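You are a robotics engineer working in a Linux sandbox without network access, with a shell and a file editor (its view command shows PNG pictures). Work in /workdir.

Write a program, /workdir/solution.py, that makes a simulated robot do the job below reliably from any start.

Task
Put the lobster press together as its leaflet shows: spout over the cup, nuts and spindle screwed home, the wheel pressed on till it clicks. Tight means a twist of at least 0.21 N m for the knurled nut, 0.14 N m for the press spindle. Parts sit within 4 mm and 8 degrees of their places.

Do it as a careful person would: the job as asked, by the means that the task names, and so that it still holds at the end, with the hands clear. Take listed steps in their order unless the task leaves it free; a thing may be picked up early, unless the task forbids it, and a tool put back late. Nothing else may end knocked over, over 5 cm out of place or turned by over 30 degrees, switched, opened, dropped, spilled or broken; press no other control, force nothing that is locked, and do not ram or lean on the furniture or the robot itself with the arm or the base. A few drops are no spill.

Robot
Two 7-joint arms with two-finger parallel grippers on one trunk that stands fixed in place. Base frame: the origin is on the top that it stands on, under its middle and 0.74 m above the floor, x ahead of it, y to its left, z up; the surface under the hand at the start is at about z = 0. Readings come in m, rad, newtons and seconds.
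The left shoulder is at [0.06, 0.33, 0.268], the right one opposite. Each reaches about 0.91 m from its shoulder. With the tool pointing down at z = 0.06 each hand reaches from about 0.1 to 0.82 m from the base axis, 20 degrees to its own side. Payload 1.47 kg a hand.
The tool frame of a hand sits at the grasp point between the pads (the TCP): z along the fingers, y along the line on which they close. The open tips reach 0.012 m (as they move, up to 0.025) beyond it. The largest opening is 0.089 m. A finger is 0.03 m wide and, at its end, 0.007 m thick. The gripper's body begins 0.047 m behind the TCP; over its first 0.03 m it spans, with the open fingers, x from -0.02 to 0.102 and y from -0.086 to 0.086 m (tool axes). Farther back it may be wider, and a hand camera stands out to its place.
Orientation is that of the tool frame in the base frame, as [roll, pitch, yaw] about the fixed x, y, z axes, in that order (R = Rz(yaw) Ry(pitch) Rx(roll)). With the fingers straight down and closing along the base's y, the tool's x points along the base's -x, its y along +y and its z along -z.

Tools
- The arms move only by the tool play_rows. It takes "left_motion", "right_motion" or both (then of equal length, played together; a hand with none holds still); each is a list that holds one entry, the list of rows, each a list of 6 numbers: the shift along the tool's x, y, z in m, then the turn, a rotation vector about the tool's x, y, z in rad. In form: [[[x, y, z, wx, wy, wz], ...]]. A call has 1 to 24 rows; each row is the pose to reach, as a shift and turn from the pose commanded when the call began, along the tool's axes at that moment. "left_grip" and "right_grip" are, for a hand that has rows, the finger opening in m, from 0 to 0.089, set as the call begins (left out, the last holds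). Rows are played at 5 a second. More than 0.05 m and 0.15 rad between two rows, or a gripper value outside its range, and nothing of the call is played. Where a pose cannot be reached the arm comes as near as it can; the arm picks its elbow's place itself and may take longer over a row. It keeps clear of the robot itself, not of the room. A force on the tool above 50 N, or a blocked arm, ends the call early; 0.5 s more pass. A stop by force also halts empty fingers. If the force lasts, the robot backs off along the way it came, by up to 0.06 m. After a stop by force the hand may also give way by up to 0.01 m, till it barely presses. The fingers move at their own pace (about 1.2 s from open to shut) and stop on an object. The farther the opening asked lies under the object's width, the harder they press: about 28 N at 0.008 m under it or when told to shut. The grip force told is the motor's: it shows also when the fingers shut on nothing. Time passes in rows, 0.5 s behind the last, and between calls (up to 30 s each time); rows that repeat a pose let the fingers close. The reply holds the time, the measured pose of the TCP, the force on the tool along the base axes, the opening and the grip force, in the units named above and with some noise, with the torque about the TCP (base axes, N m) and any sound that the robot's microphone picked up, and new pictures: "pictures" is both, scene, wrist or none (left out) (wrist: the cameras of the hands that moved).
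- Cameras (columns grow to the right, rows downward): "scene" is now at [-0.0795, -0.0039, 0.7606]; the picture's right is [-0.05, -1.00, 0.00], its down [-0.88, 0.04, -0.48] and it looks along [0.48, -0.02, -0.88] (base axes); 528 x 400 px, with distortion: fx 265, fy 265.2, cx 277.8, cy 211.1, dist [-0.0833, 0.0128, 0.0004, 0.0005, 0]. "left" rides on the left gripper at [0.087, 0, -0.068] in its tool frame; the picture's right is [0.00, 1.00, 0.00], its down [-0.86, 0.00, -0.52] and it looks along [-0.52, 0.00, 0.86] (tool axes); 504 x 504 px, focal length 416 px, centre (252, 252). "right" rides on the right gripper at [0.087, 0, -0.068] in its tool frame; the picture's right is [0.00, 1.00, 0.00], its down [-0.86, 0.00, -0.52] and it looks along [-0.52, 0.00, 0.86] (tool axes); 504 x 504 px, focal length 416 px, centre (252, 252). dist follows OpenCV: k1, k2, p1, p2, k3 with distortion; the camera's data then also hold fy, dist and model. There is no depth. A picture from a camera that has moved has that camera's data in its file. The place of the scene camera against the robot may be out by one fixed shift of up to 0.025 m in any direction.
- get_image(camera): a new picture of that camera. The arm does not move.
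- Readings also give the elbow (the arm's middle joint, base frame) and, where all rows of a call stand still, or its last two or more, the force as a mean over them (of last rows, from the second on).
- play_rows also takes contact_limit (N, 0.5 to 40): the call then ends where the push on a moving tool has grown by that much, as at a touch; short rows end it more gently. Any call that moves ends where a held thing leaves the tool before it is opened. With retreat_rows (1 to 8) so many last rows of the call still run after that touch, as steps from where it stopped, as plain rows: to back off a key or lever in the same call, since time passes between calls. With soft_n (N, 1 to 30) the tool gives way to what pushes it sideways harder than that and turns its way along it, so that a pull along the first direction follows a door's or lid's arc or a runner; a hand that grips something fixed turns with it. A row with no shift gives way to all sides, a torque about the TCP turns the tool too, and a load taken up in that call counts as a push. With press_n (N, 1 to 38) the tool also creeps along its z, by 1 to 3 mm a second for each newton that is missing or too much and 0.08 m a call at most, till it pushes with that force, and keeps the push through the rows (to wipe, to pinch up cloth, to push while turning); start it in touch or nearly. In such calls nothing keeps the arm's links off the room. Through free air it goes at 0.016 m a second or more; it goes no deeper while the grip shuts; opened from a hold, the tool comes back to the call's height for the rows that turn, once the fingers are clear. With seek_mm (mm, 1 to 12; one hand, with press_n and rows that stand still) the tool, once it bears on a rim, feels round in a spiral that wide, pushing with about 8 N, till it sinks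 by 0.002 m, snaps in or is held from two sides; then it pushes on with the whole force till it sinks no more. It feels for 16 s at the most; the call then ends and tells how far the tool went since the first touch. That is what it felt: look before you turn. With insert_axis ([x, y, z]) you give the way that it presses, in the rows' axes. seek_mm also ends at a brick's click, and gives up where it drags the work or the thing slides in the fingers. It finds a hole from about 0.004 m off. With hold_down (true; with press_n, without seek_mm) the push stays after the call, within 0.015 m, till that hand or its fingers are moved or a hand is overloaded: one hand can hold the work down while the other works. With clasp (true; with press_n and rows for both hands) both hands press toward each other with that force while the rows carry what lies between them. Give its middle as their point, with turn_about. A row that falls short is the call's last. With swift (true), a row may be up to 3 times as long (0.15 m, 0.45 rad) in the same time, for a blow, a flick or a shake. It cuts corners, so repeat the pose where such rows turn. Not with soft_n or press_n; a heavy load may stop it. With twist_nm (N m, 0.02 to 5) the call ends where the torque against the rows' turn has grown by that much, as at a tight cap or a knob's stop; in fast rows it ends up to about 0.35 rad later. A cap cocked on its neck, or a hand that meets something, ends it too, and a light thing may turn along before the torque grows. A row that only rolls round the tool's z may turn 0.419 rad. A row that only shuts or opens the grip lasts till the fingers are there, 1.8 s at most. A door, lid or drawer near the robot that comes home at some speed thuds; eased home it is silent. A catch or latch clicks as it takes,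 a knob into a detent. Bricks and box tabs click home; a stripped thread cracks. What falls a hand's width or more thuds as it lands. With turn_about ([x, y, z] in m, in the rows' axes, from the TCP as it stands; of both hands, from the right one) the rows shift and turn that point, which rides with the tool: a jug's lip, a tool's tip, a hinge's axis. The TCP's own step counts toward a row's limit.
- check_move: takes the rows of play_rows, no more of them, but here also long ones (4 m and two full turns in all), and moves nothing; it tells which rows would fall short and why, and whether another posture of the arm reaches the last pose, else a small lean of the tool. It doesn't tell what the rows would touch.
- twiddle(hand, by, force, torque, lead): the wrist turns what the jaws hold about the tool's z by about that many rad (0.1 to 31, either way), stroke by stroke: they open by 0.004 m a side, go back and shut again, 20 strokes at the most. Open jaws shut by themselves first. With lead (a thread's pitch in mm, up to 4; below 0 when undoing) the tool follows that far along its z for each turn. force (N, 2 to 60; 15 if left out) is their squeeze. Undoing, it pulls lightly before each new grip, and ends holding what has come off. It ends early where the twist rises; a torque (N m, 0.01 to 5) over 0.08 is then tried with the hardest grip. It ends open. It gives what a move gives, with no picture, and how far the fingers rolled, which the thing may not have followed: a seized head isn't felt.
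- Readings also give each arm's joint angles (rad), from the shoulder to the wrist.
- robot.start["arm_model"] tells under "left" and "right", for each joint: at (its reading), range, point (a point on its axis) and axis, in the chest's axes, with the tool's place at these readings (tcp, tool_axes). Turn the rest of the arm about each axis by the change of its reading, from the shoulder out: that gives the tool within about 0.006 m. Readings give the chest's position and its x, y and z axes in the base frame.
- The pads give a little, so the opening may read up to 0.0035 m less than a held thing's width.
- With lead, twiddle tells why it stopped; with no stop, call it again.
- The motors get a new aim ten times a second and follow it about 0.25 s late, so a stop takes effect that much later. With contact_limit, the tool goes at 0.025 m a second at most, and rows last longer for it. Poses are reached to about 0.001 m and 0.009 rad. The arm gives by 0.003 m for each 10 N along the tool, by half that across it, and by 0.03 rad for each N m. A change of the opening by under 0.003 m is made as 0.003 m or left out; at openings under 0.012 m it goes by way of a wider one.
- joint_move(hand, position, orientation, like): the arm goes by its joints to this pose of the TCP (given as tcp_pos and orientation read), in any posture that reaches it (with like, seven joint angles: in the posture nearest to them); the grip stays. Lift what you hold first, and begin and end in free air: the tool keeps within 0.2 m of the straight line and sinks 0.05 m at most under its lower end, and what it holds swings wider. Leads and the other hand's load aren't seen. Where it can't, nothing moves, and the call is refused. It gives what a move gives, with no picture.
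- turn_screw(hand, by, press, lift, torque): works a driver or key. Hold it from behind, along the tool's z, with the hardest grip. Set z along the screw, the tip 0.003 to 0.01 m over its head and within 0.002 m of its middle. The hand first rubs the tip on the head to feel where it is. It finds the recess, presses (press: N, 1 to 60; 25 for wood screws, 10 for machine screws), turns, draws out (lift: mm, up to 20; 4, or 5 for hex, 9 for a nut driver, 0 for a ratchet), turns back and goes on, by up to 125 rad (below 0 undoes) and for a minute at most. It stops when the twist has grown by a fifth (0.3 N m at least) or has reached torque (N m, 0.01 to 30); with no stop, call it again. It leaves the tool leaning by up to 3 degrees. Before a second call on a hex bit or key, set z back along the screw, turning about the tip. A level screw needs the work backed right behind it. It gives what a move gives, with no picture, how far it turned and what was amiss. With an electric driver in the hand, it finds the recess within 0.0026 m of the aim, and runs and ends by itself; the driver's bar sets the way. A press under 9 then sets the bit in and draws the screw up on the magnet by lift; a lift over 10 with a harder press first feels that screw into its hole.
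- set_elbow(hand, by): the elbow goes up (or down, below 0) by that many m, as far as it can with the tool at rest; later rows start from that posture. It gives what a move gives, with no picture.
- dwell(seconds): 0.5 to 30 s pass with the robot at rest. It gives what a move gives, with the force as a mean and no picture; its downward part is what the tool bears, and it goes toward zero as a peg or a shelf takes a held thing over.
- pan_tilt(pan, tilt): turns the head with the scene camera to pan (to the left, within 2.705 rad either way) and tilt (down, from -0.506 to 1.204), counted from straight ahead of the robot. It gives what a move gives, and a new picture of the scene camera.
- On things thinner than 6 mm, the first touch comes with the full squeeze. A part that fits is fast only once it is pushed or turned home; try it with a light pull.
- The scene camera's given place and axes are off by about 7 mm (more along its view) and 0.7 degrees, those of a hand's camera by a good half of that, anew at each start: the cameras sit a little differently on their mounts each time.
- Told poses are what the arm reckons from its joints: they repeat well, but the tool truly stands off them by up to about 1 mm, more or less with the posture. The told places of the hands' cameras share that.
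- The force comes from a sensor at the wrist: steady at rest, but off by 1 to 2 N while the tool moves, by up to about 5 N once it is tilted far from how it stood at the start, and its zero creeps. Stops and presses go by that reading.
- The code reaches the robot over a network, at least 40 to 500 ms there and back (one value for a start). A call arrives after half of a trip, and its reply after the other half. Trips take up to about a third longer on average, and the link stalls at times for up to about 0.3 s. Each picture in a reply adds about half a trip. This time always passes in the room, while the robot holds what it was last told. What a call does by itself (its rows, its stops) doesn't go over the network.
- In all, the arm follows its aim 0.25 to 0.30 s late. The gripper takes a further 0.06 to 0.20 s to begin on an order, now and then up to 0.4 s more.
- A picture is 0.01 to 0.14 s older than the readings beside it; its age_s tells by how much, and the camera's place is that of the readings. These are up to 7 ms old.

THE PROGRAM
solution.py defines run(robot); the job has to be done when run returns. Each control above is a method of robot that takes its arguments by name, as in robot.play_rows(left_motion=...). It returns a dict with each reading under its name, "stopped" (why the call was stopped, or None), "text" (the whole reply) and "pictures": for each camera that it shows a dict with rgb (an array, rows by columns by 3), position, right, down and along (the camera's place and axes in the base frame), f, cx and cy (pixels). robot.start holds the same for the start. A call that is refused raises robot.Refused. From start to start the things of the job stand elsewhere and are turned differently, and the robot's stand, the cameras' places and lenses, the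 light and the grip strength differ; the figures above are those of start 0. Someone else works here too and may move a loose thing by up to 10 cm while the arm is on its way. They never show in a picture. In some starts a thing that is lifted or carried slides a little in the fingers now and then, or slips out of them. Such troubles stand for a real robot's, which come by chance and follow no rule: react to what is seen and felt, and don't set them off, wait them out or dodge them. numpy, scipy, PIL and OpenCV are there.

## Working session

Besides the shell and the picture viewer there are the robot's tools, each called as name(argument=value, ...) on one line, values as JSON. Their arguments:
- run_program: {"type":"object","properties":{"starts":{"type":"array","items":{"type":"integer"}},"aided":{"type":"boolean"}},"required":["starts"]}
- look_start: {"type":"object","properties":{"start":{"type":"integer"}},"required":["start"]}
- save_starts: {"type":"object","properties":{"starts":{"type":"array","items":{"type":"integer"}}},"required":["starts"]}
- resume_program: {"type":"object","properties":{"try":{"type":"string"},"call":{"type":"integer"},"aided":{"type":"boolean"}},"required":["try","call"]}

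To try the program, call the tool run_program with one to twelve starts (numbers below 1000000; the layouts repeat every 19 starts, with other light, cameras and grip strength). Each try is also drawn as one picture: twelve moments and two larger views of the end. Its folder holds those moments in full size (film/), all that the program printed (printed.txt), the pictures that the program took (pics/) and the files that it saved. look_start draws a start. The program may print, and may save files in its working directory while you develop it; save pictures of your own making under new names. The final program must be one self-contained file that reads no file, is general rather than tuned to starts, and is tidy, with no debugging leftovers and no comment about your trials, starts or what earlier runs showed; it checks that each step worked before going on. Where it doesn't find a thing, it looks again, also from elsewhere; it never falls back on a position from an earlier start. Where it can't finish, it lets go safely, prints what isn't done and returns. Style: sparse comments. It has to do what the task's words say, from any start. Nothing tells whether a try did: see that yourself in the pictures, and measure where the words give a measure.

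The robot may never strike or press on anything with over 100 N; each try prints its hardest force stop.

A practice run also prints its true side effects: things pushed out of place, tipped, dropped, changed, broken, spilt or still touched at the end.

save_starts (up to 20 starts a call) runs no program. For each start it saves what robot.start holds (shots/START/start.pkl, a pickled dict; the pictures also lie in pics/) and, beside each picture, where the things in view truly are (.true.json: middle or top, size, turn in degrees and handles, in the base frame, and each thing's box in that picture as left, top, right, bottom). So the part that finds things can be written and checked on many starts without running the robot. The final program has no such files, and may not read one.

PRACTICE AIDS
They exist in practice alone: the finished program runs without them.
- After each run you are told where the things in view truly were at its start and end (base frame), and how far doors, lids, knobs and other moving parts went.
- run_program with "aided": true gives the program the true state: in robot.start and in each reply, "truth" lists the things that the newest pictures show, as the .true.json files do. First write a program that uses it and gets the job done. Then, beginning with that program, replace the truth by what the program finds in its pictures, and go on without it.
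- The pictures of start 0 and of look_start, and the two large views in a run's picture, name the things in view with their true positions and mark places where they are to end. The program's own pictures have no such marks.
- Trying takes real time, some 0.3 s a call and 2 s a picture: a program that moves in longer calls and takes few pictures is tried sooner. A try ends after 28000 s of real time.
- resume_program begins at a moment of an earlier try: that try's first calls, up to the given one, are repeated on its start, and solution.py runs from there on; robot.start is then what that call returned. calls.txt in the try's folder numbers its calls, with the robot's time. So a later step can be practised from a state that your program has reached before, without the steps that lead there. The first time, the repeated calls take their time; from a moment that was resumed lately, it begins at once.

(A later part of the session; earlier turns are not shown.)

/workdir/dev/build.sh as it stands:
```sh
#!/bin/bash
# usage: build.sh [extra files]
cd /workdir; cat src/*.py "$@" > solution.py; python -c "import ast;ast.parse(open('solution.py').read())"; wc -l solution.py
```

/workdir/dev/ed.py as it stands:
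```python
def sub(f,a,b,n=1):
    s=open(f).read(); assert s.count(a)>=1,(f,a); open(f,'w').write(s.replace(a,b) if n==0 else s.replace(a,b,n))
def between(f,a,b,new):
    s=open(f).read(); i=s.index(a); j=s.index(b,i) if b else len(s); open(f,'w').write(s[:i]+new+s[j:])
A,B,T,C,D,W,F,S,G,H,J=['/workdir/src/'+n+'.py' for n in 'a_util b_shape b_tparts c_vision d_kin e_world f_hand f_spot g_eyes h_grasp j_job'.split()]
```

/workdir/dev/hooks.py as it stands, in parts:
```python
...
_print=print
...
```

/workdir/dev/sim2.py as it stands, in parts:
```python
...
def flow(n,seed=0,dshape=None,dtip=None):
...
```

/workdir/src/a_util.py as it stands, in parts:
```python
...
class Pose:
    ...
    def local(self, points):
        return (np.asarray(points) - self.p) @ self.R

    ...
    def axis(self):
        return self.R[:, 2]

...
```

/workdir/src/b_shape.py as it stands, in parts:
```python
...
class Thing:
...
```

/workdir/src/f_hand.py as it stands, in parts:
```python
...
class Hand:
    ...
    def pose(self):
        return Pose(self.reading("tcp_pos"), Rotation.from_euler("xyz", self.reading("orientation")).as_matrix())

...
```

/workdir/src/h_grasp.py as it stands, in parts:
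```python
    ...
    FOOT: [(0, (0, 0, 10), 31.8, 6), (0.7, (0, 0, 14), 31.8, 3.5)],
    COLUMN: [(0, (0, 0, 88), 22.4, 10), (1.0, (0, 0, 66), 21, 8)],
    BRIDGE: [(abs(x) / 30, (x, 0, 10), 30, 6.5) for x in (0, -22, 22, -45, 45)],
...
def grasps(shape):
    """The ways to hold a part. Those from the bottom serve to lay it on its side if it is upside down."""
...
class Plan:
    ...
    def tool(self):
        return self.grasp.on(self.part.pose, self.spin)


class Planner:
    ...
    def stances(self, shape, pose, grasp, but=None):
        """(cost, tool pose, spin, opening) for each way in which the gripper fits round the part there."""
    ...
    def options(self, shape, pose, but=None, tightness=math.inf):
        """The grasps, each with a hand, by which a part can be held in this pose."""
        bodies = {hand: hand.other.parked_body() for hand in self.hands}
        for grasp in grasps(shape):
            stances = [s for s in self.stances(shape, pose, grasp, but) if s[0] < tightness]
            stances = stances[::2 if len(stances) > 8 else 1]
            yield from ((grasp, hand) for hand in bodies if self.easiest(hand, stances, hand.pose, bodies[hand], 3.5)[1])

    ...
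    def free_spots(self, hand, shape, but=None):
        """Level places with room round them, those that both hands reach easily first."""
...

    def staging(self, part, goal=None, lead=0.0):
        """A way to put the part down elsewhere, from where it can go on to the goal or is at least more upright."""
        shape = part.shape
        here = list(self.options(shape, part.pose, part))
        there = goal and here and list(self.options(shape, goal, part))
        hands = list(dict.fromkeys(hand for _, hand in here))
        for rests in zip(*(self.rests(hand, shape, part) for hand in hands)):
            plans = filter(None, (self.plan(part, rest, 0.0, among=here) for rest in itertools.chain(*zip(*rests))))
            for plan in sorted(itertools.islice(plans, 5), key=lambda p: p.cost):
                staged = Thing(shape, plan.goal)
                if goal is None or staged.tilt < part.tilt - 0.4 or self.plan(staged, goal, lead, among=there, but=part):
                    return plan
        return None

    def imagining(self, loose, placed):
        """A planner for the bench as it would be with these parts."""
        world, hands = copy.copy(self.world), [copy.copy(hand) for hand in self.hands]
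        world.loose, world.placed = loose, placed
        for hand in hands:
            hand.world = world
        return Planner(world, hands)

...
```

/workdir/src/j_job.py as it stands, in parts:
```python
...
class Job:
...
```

```bash
cd /workdir && cat > tmp/t24.py <<'E'
import sys; args=sys.argv[1:]; sys.argv=sys.argv[:1]
exec(open('dev/sim2.py').read())
_ch=Job.choose
def ch(self,step):
    parts=[t for t in self.world.loose if t.shape is step.shape]
    try: return _ch(self,step)
    except Lost:
        P,w=self.planner,self.world; p=parts[0]; w.loose.append(p); L=w.base.pose
        _print('part',L.local(p.middle),p.pose.axis,'leaflet',L.local(w.leaflet.pose.p),w.leaflet.pose.yaw)
        here=list(P.options(p.shape,p.pose,p)); _print('here',[(round(g.cost,1),h.name) for g,h in here])
        _print('stances',[(round(g.cost,1),len(P.stances(p.shape,p.pose,g,p))) for g in grasps(p.shape) if P.stances(p.shape,p.pose,g,p)])
        _print('there',[(round(g.cost,1),h.name[0]) for g,h in P.options(p.shape,L@step.rest,p)])
        for h in self.hands: _print(h.name,P.free_spots(h,p.shape,p))
        w.loose.remove(p); raise
Job.choose=ch
for a in args:
    a=a.split('.'); job=flow(int(a[0]),*map(int,a[1:2]),*a[2:])
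E
(timeout 500 python tmp/t24.py 5.2.column.90 13.2 > tmp/o1.txt 2>&1 &); timeout 500 python tmp/t24.py 9.2.column.90 1.2.column.90; sleep 8; cat tmp/o1.txt
```

```text
part [ 0.10609804 -0.17443559  0.0115    ] [-1.01286421e-01  9.94857307e-01  2.22044605e-16] leaflet [ 0.14193426 -0.03744293  0.        ] -0.032123066004947944
here []
stances []
there [(0.0, 'l'), (0.0, 'r'), (1.2, 'l'), (1.2, 'r'), (1.2, 'l'), (1.2, 'r'), (1.2, 'l'), (1.2, 'r'), (1.2, 'l'), (1.2, 'r'), (1.5, 'l'), (1.5, 'r'), (1.5, 'l'), (1.5, 'r'), (1.7, 'l'), (1.7, 'r'), (1.7, 'l'), (1.7, 'r'), (1.8, 'l'), (1.8, 'r'), (1.8, 'l'), (1.8, 'r'), (2.0, 'l'), (2.0, 'r'), (2.0, 'l'), (2.0, 'r'), (2.0, 'l'), (2.0, 'r'), (2.0, 'l'), (2.0, 'r'), (2.2, 'l'), (2.2, 'r'), (2.3, 'l'), (2.3, 'r'), (2.3, 'l'), (2.3, 'r'), (2.5, 'l'), (2.5, 'r'), (2.5, 'l'), (2.5, 'r'), (2.5, 'l'), (2.5, 'r'), (2.5, 'l'), (2.5, 'r'), (2.6, 'l'), (2.6, 'r'), (2.6, 'l'), (2.6, 'r'), (2.7, 'l'), (2.7, 'r'), (2.7, 'l'), (2.7, 'r'), (2.8, 'l'), (2.8, 'r'), (2.8, 'l'), (2.8, 'r'), (2.9, 'l'), (2.9, 'r'), (2.9, 'l'), (2.9, 'r'), (3.0, 'l'), (3.0, 'r'), (3.0, 'l'), (3.0, 'r'), (3.0, 'l'), (3.0, 'r'), (3.0, 'l'), (3.0, 'r'), (3.2, 'l'), (3.2, 'r'), (3.2, 'l'), (3.2, 'r'), (3.3, 'l'), (3.3, 'r'), (3.3, 'l'), (3.3, 'r'), (3.4, 'l'), (3.4, 'r'), (3.4, 'l'), (3.4, 'r'), (3.5, 'l'), (3.5, 'r'), (3.5, 'l'), (3.5, 'r'), (3.6, 'l'), (3.6, 'r'), (3.6, 'l'), (3.6, 'r'), (3.9, 'l'), (3.9, 'r'), (3.9, 'l'), (3.9, 'r'), (4.2, 'l'), (4.2, 'r'), (4.2, 'l'), (4.2, 'r'), (4.4, 'l'), (4.4, 'r'), (4.4, 'l'), (4.4, 'r')]
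left [array([0.43, 0.36, 0.  ]), array([0.41, 0.46, 0.  ]), array([0.33, 0.32, 0.  ]), array([0.31, 0.46, 0.  ])]
right [array([0.15, 0.3 , 0.  ]), array([ 0.39, -0.38,  0.  ]), array([0.25, 0.3 , 0.  ]), array([0.35, 0.32, 0.  ])]
9 2 FAIL the column could not be put in place | foot l5.1 l0.4 cup r1.8 !cup: is no longer where it was. cup r0.9 3s; colu r0.3 !column: DROP90 [ 106. -174.]. colu r0.2 !column: is no longer where it was. colu l0.8 4s; !column: can't be grasped where it seems to be. !column: is not in sight. | cpu 34
part [ 0.13733685 -0.21501878  0.0115    ] [ 6.05837071e-01 -7.95588740e-01  2.22044605e-16] leaflet [ 0.14323771 -0.00024252  0.        ] 0.005545659053548735
here []
stances [(2.9, 1)]
there [(0.0, 'l'), (0.0, 'r'), (1.2, 'l'), (1.2, 'r'), (1.2, 'l'), (1.2, 'r'), (1.2, 'l'), (1.2, 'r'), (1.2, 'l'), (1.2, 'r'), (1.5, 'l'), (1.5, 'r'), (1.5, 'l'), (1.5, 'r'), (1.7, 'l'), (1.7, 'r'), (1.7, 'l'), (1.7, 'r'), (1.8, 'l'), (1.8, 'r'), (1.8, 'l'), (1.8, 'r'), (2.0, 'l'), (2.0, 'r'), (2.0, 'l'), (2.0, 'r'), (2.0, 'l'), (2.0, 'r'), (2.0, 'l'), (2.0, 'r'), (2.2, 'l'), (2.2, 'r'), (2.3, 'l'), (2.3, 'r'), (2.3, 'l'), (2.3, 'r'), (2.5, 'l'), (2.5, 'r'), (2.5, 'l'), (2.5, 'r'), (2.5, 'l'), (2.5, 'r'), (2.5, 'l'), (2.5, 'r'), (2.6, 'l'), (2.6, 'r'), (2.6, 'l'), (2.6, 'r'), (2.7, 'l'), (2.7, 'r'), (2.7, 'l'), (2.7, 'r'), (2.8, 'l'), (2.8, 'r'), (2.8, 'l'), (2.8, 'r'), (2.9, 'l'), (2.9, 'r'), (2.9, 'l'), (2.9, 'r'), (3.0, 'l'), (3.0, 'r'), (3.0, 'l'), (3.0, 'r'), (3.0, 'l'), (3.0, 'r'), (3.0, 'l'), (3.0, 'r'), (3.2, 'l'), (3.2, 'r'), (3.2, 'l'), (3.2, 'r'), (3.3, 'l'), (3.3, 'r'), (3.3, 'l'), (3.3, 'r'), (3.4, 'l'), (3.4, 'r'), (3.4, 'l'), (3.4, 'r'), (3.5, 'l'), (3.5, 'r'), (3.5, 'l'), (3.5, 'r'), (3.6, 'l'), (3.6, 'r'), (3.6, 'l'), (3.6, 'r'), (3.9, 'l'), (3.9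, 'r'), (3.9, 'l'), (3.9, 'r'), (4.2, 'l'), (4.2, 'r'), (4.2, 'l'), (4.2, 'r'), (4.4, 'l'), (4.4, 'r'), (4.4, 'l'), (4.4, 'r')]
left [array([0.43, 0.4 , 0.  ]), array([0.39, 0.52, 0.  ]), array([ 0.15, -0.04,  0.  ]), array([0.33, 0.36, 0.  ])]
right [array([0.15, 0.06, 0.  ]), array([ 0.15, -0.04,  0.  ]), array([0.15, 0.16, 0.  ]), array([0.15, 0.28, 0.  ])]
1 2 FAIL the column could not be put in place | foot l3.4 l0.6 !foot: is no longer where it was. foot l3.2 l0.6 5s; colu r0.3 !column: DROP90 [ 137. -215.]. colu r0.2 1s; !column: can't be grasped where it seems to be. !column: is not in sight. | cpu 24
part [ 0.11907269 -0.16727028  0.0115    ] [-2.51458602e-01  9.67868055e-01  2.22044605e-16] leaflet [0.14326815 0.03750723 0.        ] 0.030792074287927233
here []
stances []
there [(0.0, 'r'), (1.2, 'l'), (1.2, 'r'), (1.2, 'l'), (1.2, 'r'), (1.2, 'l'), (1.2, 'r'), (1.2, 'l'), (1.2, 'r'), (1.5, 'l'), (1.5, 'r'), (1.5, 'l'), (1.5, 'r'), (1.7, 'l'), (1.7, 'r'), (1.7, 'l'), (1.7, 'r'), (1.8, 'l'), (1.8, 'r'), (1.8, 'l'), (1.8, 'r'), (2.0, 'l'), (2.0, 'r'), (2.0, 'l'), (2.0, 'r'), (2.0, 'l'), (2.0, 'r'), (2.0, 'l'), (2.0, 'r'), (2.2, 'l'), (2.2, 'r'), (2.3, 'l'), (2.3, 'r'), (2.3, 'l'), (2.3, 'r'), (2.5, 'l'), (2.5, 'r'), (2.5, 'l'), (2.5, 'r'), (2.5, 'l'), (2.5, 'r'), (2.5, 'l'), (2.5, 'r'), (2.6, 'l'), (2.6, 'r'), (2.6, 'l'), (2.6, 'r'), (2.7, 'l'), (2.7, 'r'), (2.7, 'l'), (2.7, 'r'), (2.8, 'l'), (2.8, 'r'), (2.8, 'l'), (2.8, 'r'), (2.9, 'l'), (2.9, 'r'), (2.9, 'l'), (2.9, 'r'), (3.0, 'l'), (3.0, 'r'), (3.0, 'l'), (3.0, 'r'), (3.0, 'l'), (3.0, 'r'), (3.0, 'l'), (3.0, 'r'), (3.2, 'l'), (3.2, 'r'), (3.2, 'l'), (3.2, 'r'), (3.3, 'l'), (3.3, 'r'), (3.3, 'l'), (3.3, 'r'), (3.4, 'l'), (3.4, 'r'), (3.4, 'l'), (3.4, 'r'), (3.5, 'r'), (3.5, 'r'), (3.6, 'l'), (3.6, 'r'), (3.6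, 'l'), (3.6, 'r'), (3.9, 'l'), (3.9, 'r'), (3.9, 'l'), (3.9, 'r'), (4.2, 'r'), (4.2, 'r'), (4.4, 'r'), (4.4, 'r')]
left [array([0.33, 0.06, 0.  ]), array([0.39, 0.14, 0.  ]), array([0.21, 0.04, 0.  ]), array([0.45, 0.22, 0.  ])]
right [array([0.19, 0.04, 0.  ]), array([0.29, 0.06, 0.  ]), array([0.15, 0.14, 0.  ]), array([0.39, 0.06, 0.  ])]
5 2 FAIL the column could not be put in place | ram l0.3 !ram: is no longer where it was. ram r1.6 2s; foot r0.4 l0.3 !foot: the foot had to be set down elsewhere first. foot r3.3 l0.6 11s; colu r0.2 !column: DROP90 [ 119. -167.]. 1s; !column: can't be grasped where it seems to be. !column: is not in sight. | cpu 35
part [ 0.21528362 -0.30955058  0.0158    ] [7.85823701e-01 6.18450572e-01 2.22044605e-16] leaflet [ 0.14269903 -0.00073397  0.        ] -0.016040079178218664
here [(2.7, 'left'), (2.7, 'right'), (2.7, 'left'), (2.7, 'right'), (3.2, 'left'), (3.2, 'right'), (3.2, 'left'), (3.2, 'right'), (3.4, 'left'), (3.4, 'right'), (3.4, 'left'), (3.4, 'right'), (3.9, 'left'), (3.9, 'right'), (3.9, 'left'), (3.9, 'right'), (4.1, 'left'), (4.1, 'right'), (4.1, 'left'), (4.1, 'right'), (4.8, 'left'), (4.8, 'right'), (4.8, 'right')]
stances [(2.7, 4), (2.7, 3), (3.2, 4), (3.2, 4), (3.4, 4), (3.4, 3), (3.9, 4), (3.9, 3), (4.1, 5), (4.1, 4), (4.8, 4), (4.8, 3)]
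there [(1.8, 'l'), (1.8, 'r'), (2.5, 'l'), (2.5, 'r'), (2.7, 'l'), (2.7, 'r'), (3.0, 'l'), (3.0, 'r')]
left [array([0.15, 0.02, 0.  ]), array([0.43, 0.32, 0.  ]), array([0.43, 0.42, 0.  ]), array([0.39, 0.52, 0.  ])]
right [array([0.15, 0.04, 0.  ]), array([ 0.31 , -0.12 ,  0.008]), array([0.15, 0.14, 0.  ]), array([ 0.51, -0.32,  0.  ])]
13 2 FAIL the foot could not be put in place | cup l1.0 !cup: is no longer where it was. cup l1.6 2s; foot r3.8 l0.6 !foot: DROP90 [ 215. -310.]. !foot: can't be grasped where it seems to be. !foot: is not in sight. | cpu 29
```

```bash
cd /workdir && python - <<'E'
exec(open('dev/ed.py').read())
sub(H,"(1.0, (0, 0, 66), 21, 8)]","(1.0, (0, 0, 66), 21, 3.5)]")
between(H,"    def staging(","    def imagining(",'''    def staging(self, part, goal=None, lead=0.0):
        """A way to put the part down elsewhere: from where it can go on to the goal, more upright, or freer to be stood up."""
        shape, makeshift = part.shape, None
        here = list(self.options(shape, part.pose, part))
        there = goal and here and list(self.options(shape, goal, part))
        hands = list(dict.fromkeys(hand for _, hand in here))
        for rests in zip(*(self.rests(hand, shape, part) for hand in hands)):
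            plans = filter(None, (self.plan(part, rest, 0.0, among=here) for rest in itertools.chain(*zip(*rests))))
            for plan in sorted(itertools.islice(plans, 5), key=lambda p: p.cost):
                staged = Thing(shape, plan.goal)
                if goal is None or staged.tilt < part.tilt - 0.4 or self.plan(staged, goal, lead, among=there, but=part):
                    return plan
                if makeshift is None and any(g.tool.axis[2] < -0.5 for g, _ in self.options(shape, plan.goal, part)):
                    makeshift = plan
        return makeshift

''')
E
(timeout 570 python dev/sim2.py 1.2.column.90 5.2.column.90 9.2.column.90 12.2.column.90 13.2 6.3 7.3 8.3 9.3 10.3 11.3 > tmp/o1.txt 2>&1 &) ; timeout 570 python dev/sim2.py 12.3 13.3 14.3 15.3 16.3 17.3 18.3 0.3 2.3 3.3 4.3 5.3 | sed -E 's/^([0-9]+ [0-9]+ ok).*(\| cpu.*)/\1 \2/'; sleep 5; cat tmp/o1.txt | sed -E 's/^([0-9]+ [0-9]+ ok).*(\| cpu.*)/\1 \2/'
```

```text
12 3 ok | cpu 51
13 3 ok | cpu 42
14 3 ok | cpu 43
15 3 ok | cpu 38
16 3 ok | cpu 59
17 3 ok | cpu 39
18 3 ok | cpu 64
0 3 ok | cpu 24
2 3 ok | cpu 56
3 3 ok | cpu 46
4 3 ok | cpu 71
1 2 FAIL the column could not be put in place | foot l3.4 l0.6 !foot: is no longer where it was. foot l3.2 l0.6 5s; colu r0.3 !column: DROP90 [ 137. -215.]. colu r0.2 1s; !column: can't be grasped where it seems to be. !column: is not in sight. | cpu 19
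5 2 ok | cpu 40
9 2 FAIL the column could not be put in place | foot l5.1 l0.4 cup r1.8 !cup: is no longer where it was. cup r0.9 3s; colu r0.3 !column: DROP90 [ 106. -174.]. colu r0.2 !column: is no longer where it was. colu l0.8 4s; !column: can't be grasped where it seems to be. !column: is not in sight. | cpu 27
12 2 ok | cpu 49
13 2 ok | cpu 85
6 3 FAIL the foot could not be put in place | pot l0.3 !pot: is no longer where it was. pot l0.5 1s; ram r0.8 !ram: DROP0 [-70. 241.]. ram r0.6 1s; foot r2.4 !foot: DROP0 [  85. -111.]. foot r1.2 !foot: is no longer where it was. !foot: can't be grasped where it seems to be. !foot: is not in sight. | cpu 32
7 3 ok | cpu 16
8 3 FAIL the pot could not be put in place | foot l3.1 cup l2.8 l0.6 8s; pot l0.8 !pot: DROP180 [-20. 182.]. !pot: can't be grasped where it seems to be. !pot: is not in sight. | cpu 16
9 3 ok | cpu 71
10 3 ok | cpu 31
11 3 ok | cpu 52
```

```bash
cd /workdir && pkill -f sim2.py; dev/build.sh dev/hooks.py
```

```text
2288 solution.py
```

run_program(starts=[2,3,6,7,8,9,10,11,12,14,17,18], aided=true)

```text
start 2: the program ran to its end; ended at 1390 s after 455 calls; force stops 0; side effects: none; picture: runs/024_start2/film.png
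truly, at the start (base frame, m): juice pot middle [0.419, 0.02, 0.033], turned -164.0 degrees; strainer basket middle [0.285, 0.235, 0.041], turned -96.0 degrees; press ram middle [0.217, -0.044, 0.049], turned 152.0 degrees; sauce cup middle [0.099, 0.031, 0.016], turned 161.0 degrees; column foot middle [0.468, -0.321, 0.009], turned -98.0 degrees; fluted column middle [0.446, -0.378, 0.058], turned -90.0 degrees; column foot middle [0.187, -0.168, 0.009], turned 0.0 degrees; fluted column middle [0.446, -0.438, 0.058], turned -90.0 degrees; knurled nut middle [0.47, -0.263, 0.013], turned 177.0 degrees; knurled nut middle [0.313, -0.612, 0.013], turned 172.0 degrees; hand wheel middle [0.483, -0.536, 0.02], turned 165.0 degrees; lobster press leaflet middle [0.611, -0.247, 0.133], turned -90.0 degrees; parts board middle [0.366, -0.458, 0.019], turned -90.0 degrees
truly, at the end (base frame, m): juice pot middle [0.372, -0.196, 0.053], turned -92.0 degrees; strainer basket middle [0.386, -0.196, 0.065], turned -116.0 degrees; press ram middle [0.387, -0.197, 0.077], turned 152.0 degrees; sauce cup middle [0.304, -0.196, 0.036], turned 161.0 degrees; column foot middle [0.386, -0.276, 0.029], turned -167.0 degrees; fluted column middle [0.386, -0.116, 0.088], turned -90.0 degrees; column foot middle [0.387, -0.116, 0.029], turned 0.0 degrees; fluted column middle [0.386, -0.275, 0.088], turned -90.0 degrees; press bridge middle [0.386, -0.197, 0.147], turned -90.0 degrees; knurled nut middle [0.386, -0.276, 0.168], turned 155.0 degrees; knurled nut middle [0.386, -0.116, 0.168], turned 154.0 degrees; press spindle middle [0.386, -0.197, 0.157], turned -36.0 degrees; hand wheel middle [0.386, -0.197, 0.185], turned 149.0 degrees; parts board middle [0.366, -0.458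, 0.019], turned -90.0 degrees; spinach layer middle [0.314, 0.54, 0.013], turned -90.0 degrees
The foot: the foot had to be set down elsewhere first. # 199
The press is put together. # 455

start 3: the program ran to its end; ended at 1283 s after 427 calls; force stops 0; side effects: none; picture: runs/024_start3/film.png
truly, at the start (base frame, m): juice pot middle [0.191, 0.04, 0.033], turned 84.0 degrees; strainer basket middle [0.564, 0.328, 0.041], turned -130.0 degrees; press ram middle [0.294, 0.277, 0.049], turned -8.0 degrees; sauce cup middle [0.278, 0.19, 0.016], turned 154.0 degrees; column foot middle [0.412, 0.194, 0.009], turned 35.0 degrees; fluted column middle [0.446, -0.128, 0.058], turned -90.0 degrees; column foot middle [0.219, -0.076, 0.009], turned 97.0 degrees; fluted column middle [0.446, -0.188, 0.058], turned -90.0 degrees; press bridge middle [0.28, -0.208, 0.017], turned -90.0 degrees; knurled nut middle [0.404, -0.373, 0.013], turned -22.0 degrees; knurled nut middle [0.352, -0.25, 0.021], turned 90.0 degrees; press spindle middle [0.182, -0.207, 0.029], turned -60.0 degrees; hand wheel middle [0.485, -0.279, 0.02], turned 83.0 degrees; parts board middle [0.366, -0.208, 0.019], turned -90.0 degrees; lobster press leaflet middle [0.615, 0.027, 0.133], turned -86.0 degrees
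truly, at the end (base frame, m): juice pot middle [0.372, 0.054, 0.053], turned -90.0 degrees; strainer basket middle [0.386, 0.053, 0.065], turned -131.0 degrees; press ram middle [0.385, 0.053, 0.077], turned -8.0 degrees; sauce cup middle [0.304, 0.055, 0.036], turned -146.0 degrees; column foot middle [0.386, -0.027, 0.029], turned 175.0 degrees; fluted column middle [0.386, 0.135, 0.088], turned -90.0 degrees; column foot middle [0.386, 0.134, 0.029], turned 97.0 degrees; fluted column middle [0.386, -0.025, 0.088], turned -91.0 degrees; press bridge middle [0.387, 0.054, 0.147], turned -90.0 degrees; knurled nut middle [0.386, 0.134, 0.168], turned -45.0 degrees; knurled nut middle [0.386, -0.026, 0.168], turned 70.0 degrees; press spindle middle [0.387, 0.054, 0.157], turned -129.0 degrees; hand wheel middle [0.387, 0.054, 0.185], turned 89.0 degrees; parts board middle [0.366, -0.208, 0.019], turned -90.0 degrees
The foot: is no longer where it was. # 133
The press is put together. # 427

start 6: the program ran to its end; ended at 1494 s after 463 calls; force stops 0; side effects: none; picture: runs/024_start6/film.png
truly, at the start (base frame, m): juice pot middle [0.428, 0.181, 0.033], turned 95.0 degrees; strainer basket middle [0.503, 0.389, 0.041], turned -150.0 degrees; press ram middle [0.246, 0.208, 0.049], turned -46.0 degrees; sauce cup middle [0.157, -0.034, 0.016], turned 68.0 degrees; column foot middle [0.148, 0.08, 0.009], turned -90.0 degrees; fluted column middle [0.446, -0.178, 0.058], turned -90.0 degrees; column foot middle [0.45, -0.125, 0.009], turned 167.0 degrees; fluted column middle [0.446, -0.238, 0.058], turned -90.0 degrees; press bridge middle [0.218, -0.305, 0.014], turned 64.0 degrees; knurled nut middle [0.172, -0.153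, 0.013], turned 13.0 degrees; press spindle middle [0.224, 0.107, 0.029], turned -147.0 degrees; hand wheel middle [0.418, -0.313, 0.022], turned -90.0 degrees; lobster press leaflet middle [0.616, -0.002, 0.133], turned -92.0 degrees; parts board middle [0.366, -0.258, 0.019], turned -90.0 degrees
truly, at the end (base frame, m): juice pot middle [0.372, 0.005, 0.053], turned -89.0 degrees; strainer basket middle [0.387, 0.006, 0.065], turned -169.0 degrees; press ram middle [0.387, 0.005, 0.077], turned -45.0 degrees; sauce cup middle [0.304, 0.004, 0.036], turned 48.0 degrees; column foot middle [0.385, 0.084, 0.029], turned 20.0 degrees; fluted column middle [0.386, -0.075, 0.088], turned -90.0 degrees; column foot middle [0.386, -0.077, 0.029], turned -54.0 degrees; fluted column middle [0.386, 0.085, 0.088], turned -91.0 degrees; press bridge middle [0.386, 0.004, 0.147], turned 90.0 degrees; knurled nut middle [0.386, 0.084, 0.168], turned -145.0 degrees; knurled nut middle [0.386, -0.076, 0.168], turned -9.0 degrees; press spindle middle [0.386, 0.004, 0.157], turned -145.0 degrees; hand wheel middle [0.386, 0.004, 0.185], turned -93.0 degrees; parts board middle [0.366, -0.258, 0.019], turned -90.0 degrees
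The foot: is no longer where it was. # 172
The foot: the foot had to be set down elsewhere first. # 200
The press is put together. # 463

start 7: the program ran to its end; ended at 393 s after 198 calls; force stops 0; side effects: none; picture: runs/024_start7/film.png
truly, at the start (base frame, m): juice pot middle [0.352, 0.157, 0.033], turned -173.0 degrees; strainer basket middle [0.529, 0.218, 0.041], turned -80.0 degrees; press ram middle [0.357, 0.338, 0.049], turned 87.0 degrees; sauce cup middle [0.237, 0.173, 0.016], turned -66.0 degrees; column foot middle [0.191, -0.049, 0.009], turned 27.0 degrees; fluted column middle [0.446, -0.232, 0.058], turned -90.0 degrees; column foot middle [0.251, 0.075, 0.009], turned -151.0 degrees; fluted column middle [0.446, -0.292, 0.058], turned -90.0 degrees; press bridge middle [0.297, -0.452, 0.015], turned 78.0 degrees; knurled nut middle [0.159, -0.11, 0.013], turned 159.0 degrees; knurled nut middle [0.244, -0.112, 0.013], turned 49.0 degrees; press spindle middle [0.39, -0.512, 0.029], turned 105.0 degrees; hand wheel middle [0.507, -0.393, 0.015], turned 98.0 degrees; lobster press leaflet middle [0.597, -0.072, 0.133], turned -88.0 degrees; parts board middle [0.366, -0.313, 0.019], turned -90.0 degrees
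truly, at the end (base frame, m): juice pot middle [0.372, -0.047, 0.053], turned -90.0 degrees; strainer basket middle [0.386, -0.047, 0.065], turned -81.0 degrees; press ram middle [0.534, 0.413, 0.025], turned 117.0 degrees; sauce cup middle [0.304, -0.046, 0.036], turned -75.0 degrees; column foot middle [0.191, -0.049, 0.009], turned 27.0 degrees; fluted column middle [0.446, -0.232, 0.058], turned -90.0 degrees; column foot middle [0.251, 0.075, 0.009], turned -151.0 degrees; fluted column middle [0.446, -0.292, 0.058], turned -90.0 degrees; press bridge middle [0.297, -0.452, 0.015], turned 78.0 degrees; knurled nut middle [0.159, -0.11, 0.013], turned 159.0 degrees; knurled nut middle [0.244, -0.112, 0.013], turned 49.0 degrees; press spindle middle [0.39, -0.512, 0.029], turned 105.0 degrees; hand wheel middle [0.507, -0.393, 0.015], turned 98.0 degrees; parts board middle [0.366, -0.313, 0.019], turned -90.0 degrees
The pot: lies otherwise than it seemed. # 58
The ram: is no longer where it was. # 112
The ram: slipped out of the fingers. # 130
The ram: joint_move was refused (it found no way there; nothing moved). # 155
The ram: joint_move was refused (it found no way there; nothing moved). # 158
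The ram: joint_move was refused (it found no way there; nothing moved). # 161
The ram: joint_move was refused (it found no way there; nothing moved). # 164
The ram: joint_move was refused (it found no way there; nothing moved). # 167
The ram: joint_move was refused (it found no way there; nothing moved). # 170
The ram: joint_move was refused (it found no way there; nothing moved). # 173
The ram: joint_move was refused (it found no way there; nothing moved). # 176
The ram: joint_move was refused (it found no way there; nothing moved). # 179
The ram: joint_move was refused (it found no way there; nothing moved). # 182
The ram: joint_move was refused (it found no way there; nothing moved). # 185
The ram: joint_move was refused (it found no way there; nothing moved). # 188
Giving up: the ram could not be put in place. # 188
The last part: joint_move was refused (it found no way there; nothing moved). # 191
Not done: ram, foot, foot, column, column, bridge, nut, nut, spindle, wheel. # 198

start 8: the program ran to its end; ended at 1474 s after 481 calls; force stops 0; side effects: none; picture: runs/024_start8/film.png
truly, at the start (base frame, m): juice pot middle [0.348, 0.274, 0.033], turned 18.0 degrees; strainer basket middle [0.352, 0.436, 0.041], turned -67.0 degrees; press ram middle [0.218, 0.399, 0.049], turned 106.0 degrees; sauce cup middle [0.126, 0.214, 0.016], turned 148.0 degrees; column foot middle [0.121, -0.095, 0.009], turned 87.0 degrees; fluted column middle [0.396, -0.078, 0.058], turned -90.0 degrees; column foot middle [0.321, -0.021, 0.009], turned -77.0 degrees; fluted column middle [0.396, -0.138, 0.058], turned -90.0 degrees; press bridge middle [0.164, -0.252, 0.009], turned -75.0 degrees; knurled nut middle [0.132, 0.049, 0.013], turned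 166.0 degrees; knurled nut middle [0.278, -0.329, 0.013], turned -172.0 degrees; press spindle middle [0.188, 0.074, 0.029], turned -27.0 degrees; hand wheel middle [0.393, -0.234, 0.022], turned 112.0 degrees; lobster press leaflet middle [0.557, 0.073, 0.133], turned -89.0 degrees; parts board middle [0.316, -0.158, 0.019], turned -90.0 degrees
truly, at the end (base frame, m): juice pot middle [0.322, 0.105, 0.053], turned -94.0 degrees; strainer basket middle [0.336, 0.103, 0.065], turned -65.0 degrees; press ram middle [0.336, 0.104, 0.077], turned 103.0 degrees; sauce cup middle [0.255, 0.104, 0.036], turned 132.0 degrees; column foot middle [0.336, 0.185, 0.029], turned 137.0 degrees; fluted column middle [0.336, 0.184, 0.088], turned -91.0 degrees; column foot middle [0.336, 0.023, 0.029], turned 168.0 degrees; fluted column middle [0.337, 0.024, 0.088], turned -90.0 degrees; press bridge middle [0.335, 0.104, 0.147], turned -90.0 degrees; knurled nut middle [0.336, 0.184, 0.168], turned 151.0 degrees; knurled nut middle [0.336, 0.024, 0.168], turned 147.0 degrees; press spindle middle [0.335, 0.104, 0.157], turned -96.0 degrees; hand wheel middle [0.335, 0.104, 0.185], turned 90.0 degrees
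The bridge: slipped out of the fingers. # 262
The nut: slipped out of the fingers. # 351
The press is put together. # 481

start 9: the program ran to its end; ended at 1341 s after 472 calls; force stops 0; side effects: none; picture: runs/024_start9/film.png
truly, at the start (base frame, m): juice pot middle [0.372, 0.355, 0.033], turned -131.0 degrees; strainer basket middle [0.233, 0.303, 0.041], turned 0.0 degrees; press ram middle [0.062, 0.111, 0.049], turned 147.0 degrees; sauce cup middle [0.225, 0.215, 0.016], turned -134.0 degrees; fluted column middle [0.346, -0.128, 0.058], turned -90.0 degrees; column foot middle [0.364, -0.021, 0.009], turned -105.0 degrees; fluted column middle [0.346, -0.188, 0.058], turned -90.0 degrees; press bridge middle [0.186, -0.185, 0.017], turned -69.0 degrees; knurled nut middle [0.152, 0.07, 0.013], turned 91.0 degrees; knurled nut middle [0.102, -0.112, 0.013], turned 58.0 degrees; press spindle middle [0.047, -0.22, 0.029], turned 160.0 degrees; hand wheel middle [0.495, -0.302, 0.014], turned 106.0 degrees; lobster press leaflet middle [0.521, 0.013, 0.133], turned -92.0 degrees; parts board middle [0.266, -0.208, 0.019], turned -90.0 degrees
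truly, at the end (base frame, m): juice pot middle [0.272, 0.054, 0.053], turned -89.0 degrees; strainer basket middle [0.286, 0.054, 0.065], turned 5.0 degrees; press ram middle [0.286, 0.054, 0.077], turned 147.0 degrees; sauce cup middle [0.205, 0.054, 0.036], turned -75.0 degrees; column foot middle [0.286, -0.026, 0.029], turned -151.0 degrees; fluted column middle [0.286, 0.135, 0.088], turned -90.0 degrees; column foot middle [0.286, 0.134, 0.029], turned -55.0 degrees; fluted column middle [0.286, -0.025, 0.088], turned -91.0 degrees; press bridge middle [0.286, 0.054, 0.147], turned -91.0 degrees; knurled nut middle [0.286, -0.026, 0.168], turned 68.0 degrees; knurled nut middle [0.286, 0.134, 0.168], turned 27.0 degrees; press spindle middle [0.286, 0.054, 0.157], turned 175.0 degrees; hand wheel middle [0.286, 0.054, 0.185], turned 90.0 degrees
The basket: is no longer where it was. # 139
The press is put together. # 472

start 10: the program ran to its end; ended at 1377 s after 450 calls; force stops 0; side effects: none; picture: runs/024_start10/film.png
truly, at the start (base frame, m): juice pot middle [0.444, 0.296, 0.033], turned -69.0 degrees; strainer basket middle [0.474, 0.447, 0.041], turned 81.0 degrees; press ram middle [0.218, 0.422, 0.049], turned 60.0 degrees; sauce cup middle [0.207, 0.229, 0.016], turned -177.0 degrees; column foot middle [0.244, 0.124, 0.009], turned 12.0 degrees; fluted column middle [0.446, -0.078, 0.058], turned -90.0 degrees; column foot middle [0.478, 0.002, 0.009], turned 66.0 degrees; fluted column middle [0.446, -0.138, 0.058], turned -90.0 degrees; press bridge middle [0.221, -0.174, 0.014], turned -127.0 degrees; knurled nut middle [0.279, -0.046, 0.021], turned -150.0 degrees; knurled nut middle [0.326, -0.306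, 0.013], turned 155.0 degrees; press spindle middle [0.403, -0.125, 0.037], turned -32.0 degrees; hand wheel middle [0.494, -0.252, 0.015], turned 12.0 degrees; lobster press leaflet middle [0.631, 0.132, 0.133], turned -91.0 degrees; parts board middle [0.366, -0.158, 0.019], turned -90.0 degrees
truly, at the end (base frame, m): juice pot middle [0.372, 0.104, 0.053], turned -93.0 degrees; strainer basket middle [0.387, 0.104, 0.065], turned 83.0 degrees; press ram middle [0.387, 0.103, 0.077], turned 60.0 degrees; sauce cup middle [0.305, 0.104, 0.036], turned 172.0 degrees; column foot middle [0.386, 0.185, 0.029], turned -48.0 degrees; fluted column middle [0.387, 0.024, 0.088], turned -97.0 degrees; column foot middle [0.386, 0.023, 0.029], turned -17.0 degrees; fluted column middle [0.385, 0.184, 0.088], turned -90.0 degrees; press bridge middle [0.386, 0.105, 0.147], turned -90.0 degrees; knurled nut middle [0.386, 0.184, 0.168], turned -171.0 degrees; knurled nut middle [0.386, 0.024, 0.168], turned 132.0 degrees; press spindle middle [0.386, 0.105, 0.157], turned -47.0 degrees; hand wheel middle [0.386, 0.105, 0.185], turned 30.0 degrees; parts board middle [0.366, -0.158, 0.019], turned -90.0 degrees
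The basket: slipped out of the fingers. # 95
The foot: the foot had to be set down elsewhere first. # 192
The press is put together. # 450

start 11: the program ran to its end; ended at 1252 s after 440 calls; force stops 4, the hardest at 70 N; side effects: none; picture: runs/024_start11/film.png
truly, at the start (base frame, m): juice pot middle [0.302, 0.256, 0.033], turned 84.0 degrees; strainer basket middle [0.445, 0.374, 0.041], turned 180.0 degrees; press ram middle [0.183, 0.45, 0.049], turned 61.0 degrees; sauce cup middle [0.47, 0.114, 0.016], turned -129.0 degrees; column foot middle [0.209, 0.138, 0.009], turned -166.0 degrees; fluted column middle [0.446, -0.078, 0.058], turned -90.0 degrees; column foot middle [0.389, -0.346, 0.009], turned 56.0 degrees; fluted column middle [0.446, -0.138, 0.058], turned -90.0 degrees; press bridge middle [0.146, -0.048, 0.009], turned 64.0 degrees; knurled nut middle [0.187, -0.248, 0.013], turned 124.0 degrees; knurled nut middle [0.243, -0.336, 0.013], turned -133.0 degrees; press spindle middle [0.351, -0.013, 0.029], turned 82.0 degrees; hand wheel middle [0.418, -0.213, 0.022], turned -90.0 degrees; lobster press leaflet middle [0.628, 0.132, 0.133], turned -89.0 degrees; parts board middle [0.366, -0.158, 0.019], turned -90.0 degrees
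truly, at the end (base frame, m): juice pot middle [0.371, 0.102, 0.053], turned -90.0 degrees; strainer basket middle [0.386, 0.103, 0.065], turned 180.0 degrees; press ram middle [0.386, 0.103, 0.077], turned 30.0 degrees; sauce cup middle [0.304, 0.104, 0.036], turned -129.0 degrees; column foot middle [0.386, 0.184, 0.029], turned -26.0 degrees; fluted column middle [0.386, 0.184, 0.088], turned -80.0 degrees; column foot middle [0.386, 0.024, 0.029], turned -54.0 degrees; fluted column middle [0.387, 0.024, 0.088], turned -90.0 degrees; press bridge middle [0.386, 0.104, 0.147], turned 90.0 degrees; knurled nut middle [0.386, 0.024, 0.168], turned 63.0 degrees; knurled nut middle [0.386, 0.184, 0.168], turned -169.0 degrees; press spindle middle [0.386, 0.104, 0.157], turned 6.0 degrees; hand wheel middle [0.386, 0.104, 0.185], turned -91.0 degrees; parts board middle [0.366, -0.158, 0.019], turned -90.0 degrees
The basket: stopped (left hand): the force on the tool passed its limit at 64 N (the readings are from after the stop); the commanded pose is now the measured one. # 87
The basket: is no longer where it was. # 96
The press is put together. # 440

start 12: the program ran to its end; ended at 1303 s after 414 calls; force stops 0; side effects: none; picture: runs/024_start12/film.png
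truly, at the start (base frame, m): juice pot middle [0.281, 0.189, 0.033], turned 90.0 degrees; strainer basket middle [0.403, 0.323, 0.041], turned -60.0 degrees; press ram middle [0.201, 0.344, 0.049], turned -96.0 degrees; sauce cup middle [0.06, 0.182, 0.016], turned -81.0 degrees; column foot middle [0.269, -0.309, 0.017], turned 3.0 degrees; fluted column middle [0.335, -0.17, 0.058], turned -90.0 degrees; column foot middle [0.25, -0.45, 0.009], turned 104.0 degrees; fluted column middle [0.335, -0.23, 0.058], turned -90.0 degrees; press bridge middle [0.169, -0.25, 0.017], turned -90.0 degrees; knurled nut middle [0.226, -0.22, 0.021], turned -138.0 degrees; knurled nut middle [0.058, -0.215, 0.013], turned 136.0 degrees; press spindle middle [0.392, -0.005, 0.029], turned 153.0 degrees; hand wheel middle [0.375, -0.332, 0.02], turned 71.0 degrees; lobster press leaflet middle [0.529, -0.028, 0.133], turned -89.0 degrees; parts board middle [0.255, -0.25, 0.019], turned -90.0 degrees
truly, at the end (base frame, m): juice pot middle [0.272, 0.004, 0.053], turned -89.0 degrees; strainer basket middle [0.286, 0.003, 0.065], turned -81.0 degrees; press ram middle [0.287, 0.004, 0.077], turned -107.0 degrees; sauce cup middle [0.205, 0.004, 0.036], turned -21.0 degrees; column foot middle [0.286, 0.085, 0.029], turned 153.0 degrees; fluted column middle [0.286, 0.084, 0.088], turned -120.0 degrees; column foot middle [0.286, -0.077, 0.029], turned -37.0 degrees; fluted column middle [0.287, -0.076, 0.088], turned -60.0 degrees; press bridge middle [0.286, 0.003, 0.147], turned -90.0 degrees; knurled nut middle [0.286, 0.084, 0.168], turned -158.0 degrees; knurled nut middle [0.286, -0.076, 0.168], turned 103.0 degrees; press spindle middle [0.286, 0.003, 0.157],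 turned 115.0 degrees; hand wheel middle [0.286, 0.003, 0.185], turned 90.0 degrees
The press is put together. # 414

start 14: the program ran to its end; ended at 1284 s after 440 calls; force stops 0; side effects: none; picture: runs/024_start14/film.png
truly, at the start (base frame, m): juice pot middle [0.343, 0.31, 0.033], turned -104.0 degrees; strainer basket middle [0.397, 0.493, 0.041], turned 89.0 degrees; press ram middle [0.276, 0.444, 0.049], turned -118.0 degrees; sauce cup middle [0.185, 0.244, 0.016], turned 94.0 degrees; column foot middle [0.155, 0.008, 0.009], turned 130.0 degrees; fluted column middle [0.396, -0.078, 0.058], turned -90.0 degrees; column foot middle [0.191, 0.083, 0.009], turned -40.0 degrees; fluted column middle [0.396, -0.138, 0.058], turned -90.0 degrees; press bridge middle [0.23, -0.158, 0.017], turned -90.0 degrees; knurled nut middle [0.442, -0.031, 0.013], turned -54.0 degrees; knurled nut middle [0.206, -0.294, 0.013], turned 13.0 degrees; press spindle middle [0.275, -0.201, 0.037], turned 12.0 degrees; hand wheel middle [0.395, -0.231, 0.022], turned -70.0 degrees; lobster press leaflet middle [0.566, 0.221, 0.133], turned -92.0 degrees; parts board middle [0.316, -0.158, 0.019], turned -90.0 degrees
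truly, at the end (base frame, m): juice pot middle [0.322, 0.104, 0.053], turned -89.0 degrees; strainer basket middle [0.337, 0.105, 0.065], turned 100.0 degrees; press ram middle [0.337, 0.105, 0.077], turned -117.0 degrees; sauce cup middle [0.255, 0.104, 0.036], turned 114.0 degrees; column foot middle [0.336, 0.185, 0.029], turned -159.0 degrees; fluted column middle [0.336, 0.184, 0.088], turned -92.0 degrees; column foot middle [0.336, 0.025, 0.029], turned 121.0 degrees; fluted column middle [0.336, 0.025, 0.088], turned -90.0 degrees; press bridge middle [0.336, 0.104, 0.147], turned -90.0 degrees; knurled nut middle [0.336, 0.184, 0.168], turned -79.0 degrees; knurled nut middle [0.336, 0.024, 0.168], turned 32.0 degrees; press spindle middle [0.336, 0.104, 0.157], turned -5.0 degrees; hand wheel middle [0.336, 0.104, 0.185], turned -90.0 degrees
The foot: joint_move was refused (it found no way there; nothing moved). # 164
The foot: slipped out of the fingers. # 166
The wheel: slipped out of the fingers. # 394
The press is put together. # 440

start 17: the program ran to its end; ended at 1201 s after 401 calls; force stops 0; side effects: none; picture: runs/024_start17/film.png
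truly, at the start (base frame, m): juice pot middle [0.348, 0.151, 0.033], turned -58.0 degrees; strainer basket middle [0.452, 0.335, 0.041], turned 34.0 degrees; press ram middle [0.271, 0.336, 0.049], turned 132.0 degrees; sauce cup middle [0.144, 0.002, 0.016], turned 7.0 degrees; column foot middle [0.116, 0.066, 0.009], turned -160.0 degrees; fluted column middle [0.407, -0.144, 0.058], turned -87.0 degrees; column foot middle [0.292, -0.302, 0.017], turned -135.0 degrees; fluted column middle [0.41, -0.204, 0.058], turned -87.0 degrees; press bridge middle [0.239, -0.132, 0.017], turned 170.0 degrees; knurled nut middle [0.095, -0.176, 0.013], turned -168.0 degrees; knurled nut middle [0.248, -0.438, 0.013], turned 107.0 degrees; press spindle middle [0.414, -0.03, 0.029], turned -3.0 degrees; hand wheel middle [0.431, -0.296, 0.022], turned 75.0 degrees; lobster press leaflet middle [0.578, 0.031, 0.133], turned -89.0 degrees; parts board middle [0.331, -0.228, 0.019], turned -87.0 degrees
truly, at the end (base frame, m): juice pot middle [0.321, 0.005, 0.053], turned -90.0 degrees; strainer basket middle [0.336, 0.004, 0.065], turned 43.0 degrees; press ram middle [0.336, 0.004, 0.077], turned 133.0 degrees; sauce cup middle [0.255, 0.004, 0.036], turned -4.0 degrees; column foot middle [0.335, 0.084, 0.029], turned -149.0 degrees; fluted column middle [0.336, 0.085, 0.088], turned -116.0 degrees; column foot middle [0.337, -0.076, 0.029], turned 135.0 degrees; fluted column middle [0.336, -0.076, 0.088], turned -66.0 degrees; press bridge middle [0.336, 0.005, 0.147], turned 90.0 degrees; knurled nut middle [0.336, -0.076, 0.168], turned -170.0 degrees; knurled nut middle [0.336, 0.084, 0.168], turned 84.0 degrees; press spindle middle [0.336, 0.005, 0.157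], turned -51.0 degrees; hand wheel middle [0.336, 0.005, 0.185], turned 90.0 degrees
The press is put together. # 401

start 18: the program ran to its end; ended at 294 s after 187 calls; force stops 0; side effects: none; picture: runs/024_start18/film.png
truly, at the start (base frame, m): juice pot middle [0.42, 0.052, 0.033], turned -17.0 degrees; strainer basket middle [0.282, 0.165, 0.041], turned -16.0 degrees; press ram middle [0.08, 0.111, 0.049], turned -116.0 degrees; sauce cup middle [0.266, 0.068, 0.016], turned -96.0 degrees; column foot middle [0.611, -0.369, 0.009], turned 89.0 degrees; fluted column middle [0.452, -0.304, 0.058], turned -87.0 degrees; column foot middle [0.217, -0.126, 0.009], turned -107.0 degrees; fluted column middle [0.454, -0.364, 0.058], turned -87.0 degrees; press bridge middle [0.212, -0.454, 0.014], turned 34.0 degrees; knurled nut middle [0.3, -0.23, 0.013], turned 172.0 degrees; knurled nut middle [0.413, -0.404, 0.021], turned 72.0 degrees; press spindle middle [0.457, -0.114, 0.029], turned 172.0 degrees; hand wheel middle [0.471, -0.529, 0.015], turned 138.0 degrees; lobster press leaflet middle [0.618, -0.058, 0.133], turned -90.0 degrees; parts board middle [0.375, -0.388, 0.019], turned -87.0 degrees
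truly, at the end (base frame, m): juice pot middle [0.371, -0.096, 0.053], turned -89.0 degrees; strainer basket middle [0.387, -0.096, 0.065], turned -16.0 degrees; press ram middle [0.388, -0.096, 0.077], turned -116.0 degrees; sauce cup middle [0.304, -0.097, 0.036], turned -157.0 degrees; column foot middle [0.611, -0.369, 0.009], turned 89.0 degrees; fluted column middle [0.452, -0.304, 0.058], turned -87.0 degrees; column foot middle [0.217, -0.125, 0.009], turned -108.0 degrees; fluted column middle [0.454, -0.364, 0.058], turned -87.0 degrees; press bridge middle [0.212, -0.454, 0.014], turned 34.0 degrees; knurled nut middle [0.3, -0.23, 0.013], turned 172.0 degrees; knurled nut middle [0.413, -0.404, 0.021], turned 72.0 degrees; press spindle middle [0.457, -0.114, 0.029], turned 172.0 degrees; hand wheel middle [0.471, -0.529, 0.015], turned 138.0 degrees; parts board middle [0.375, -0.388, 0.019], turned -87.0 degrees
The foot: joint_move was refused (it found no way there; nothing moved). # 138
The foot: joint_move was refused (it found no way there; nothing moved). # 141
The foot: joint_move was refused (it found no way there; nothing moved). # 144
The foot: joint_move was refused (it found no way there; nothing moved). # 147
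The foot: joint_move was refused (it found no way there; nothing moved). # 150
The foot: joint_move was refused (it found no way there; nothing moved). # 153
The foot: joint_move was refused (it found no way there; nothing moved). # 156
The foot: joint_move was refused (it found no way there; nothing moved). # 159
The foot: joint_move was refused (it found no way there; nothing moved). # 162
The foot: joint_move was refused (it found no way there; nothing moved). # 165
The foot: joint_move was refused (it found no way there; nothing moved). # 168
The foot: joint_move was refused (it found no way there; nothing moved). # 171
The foot: joint_move was refused (it found no way there; nothing moved). # 174
The foot: joint_move was refused (it found no way there; nothing moved). # 177
Giving up: the foot could not be put in place. # 177
The last part: joint_move was refused (it found no way there; nothing moved). # 180
Not done: foot, foot, column, column, bridge, nut, nut, spindle, wheel. # 187
```

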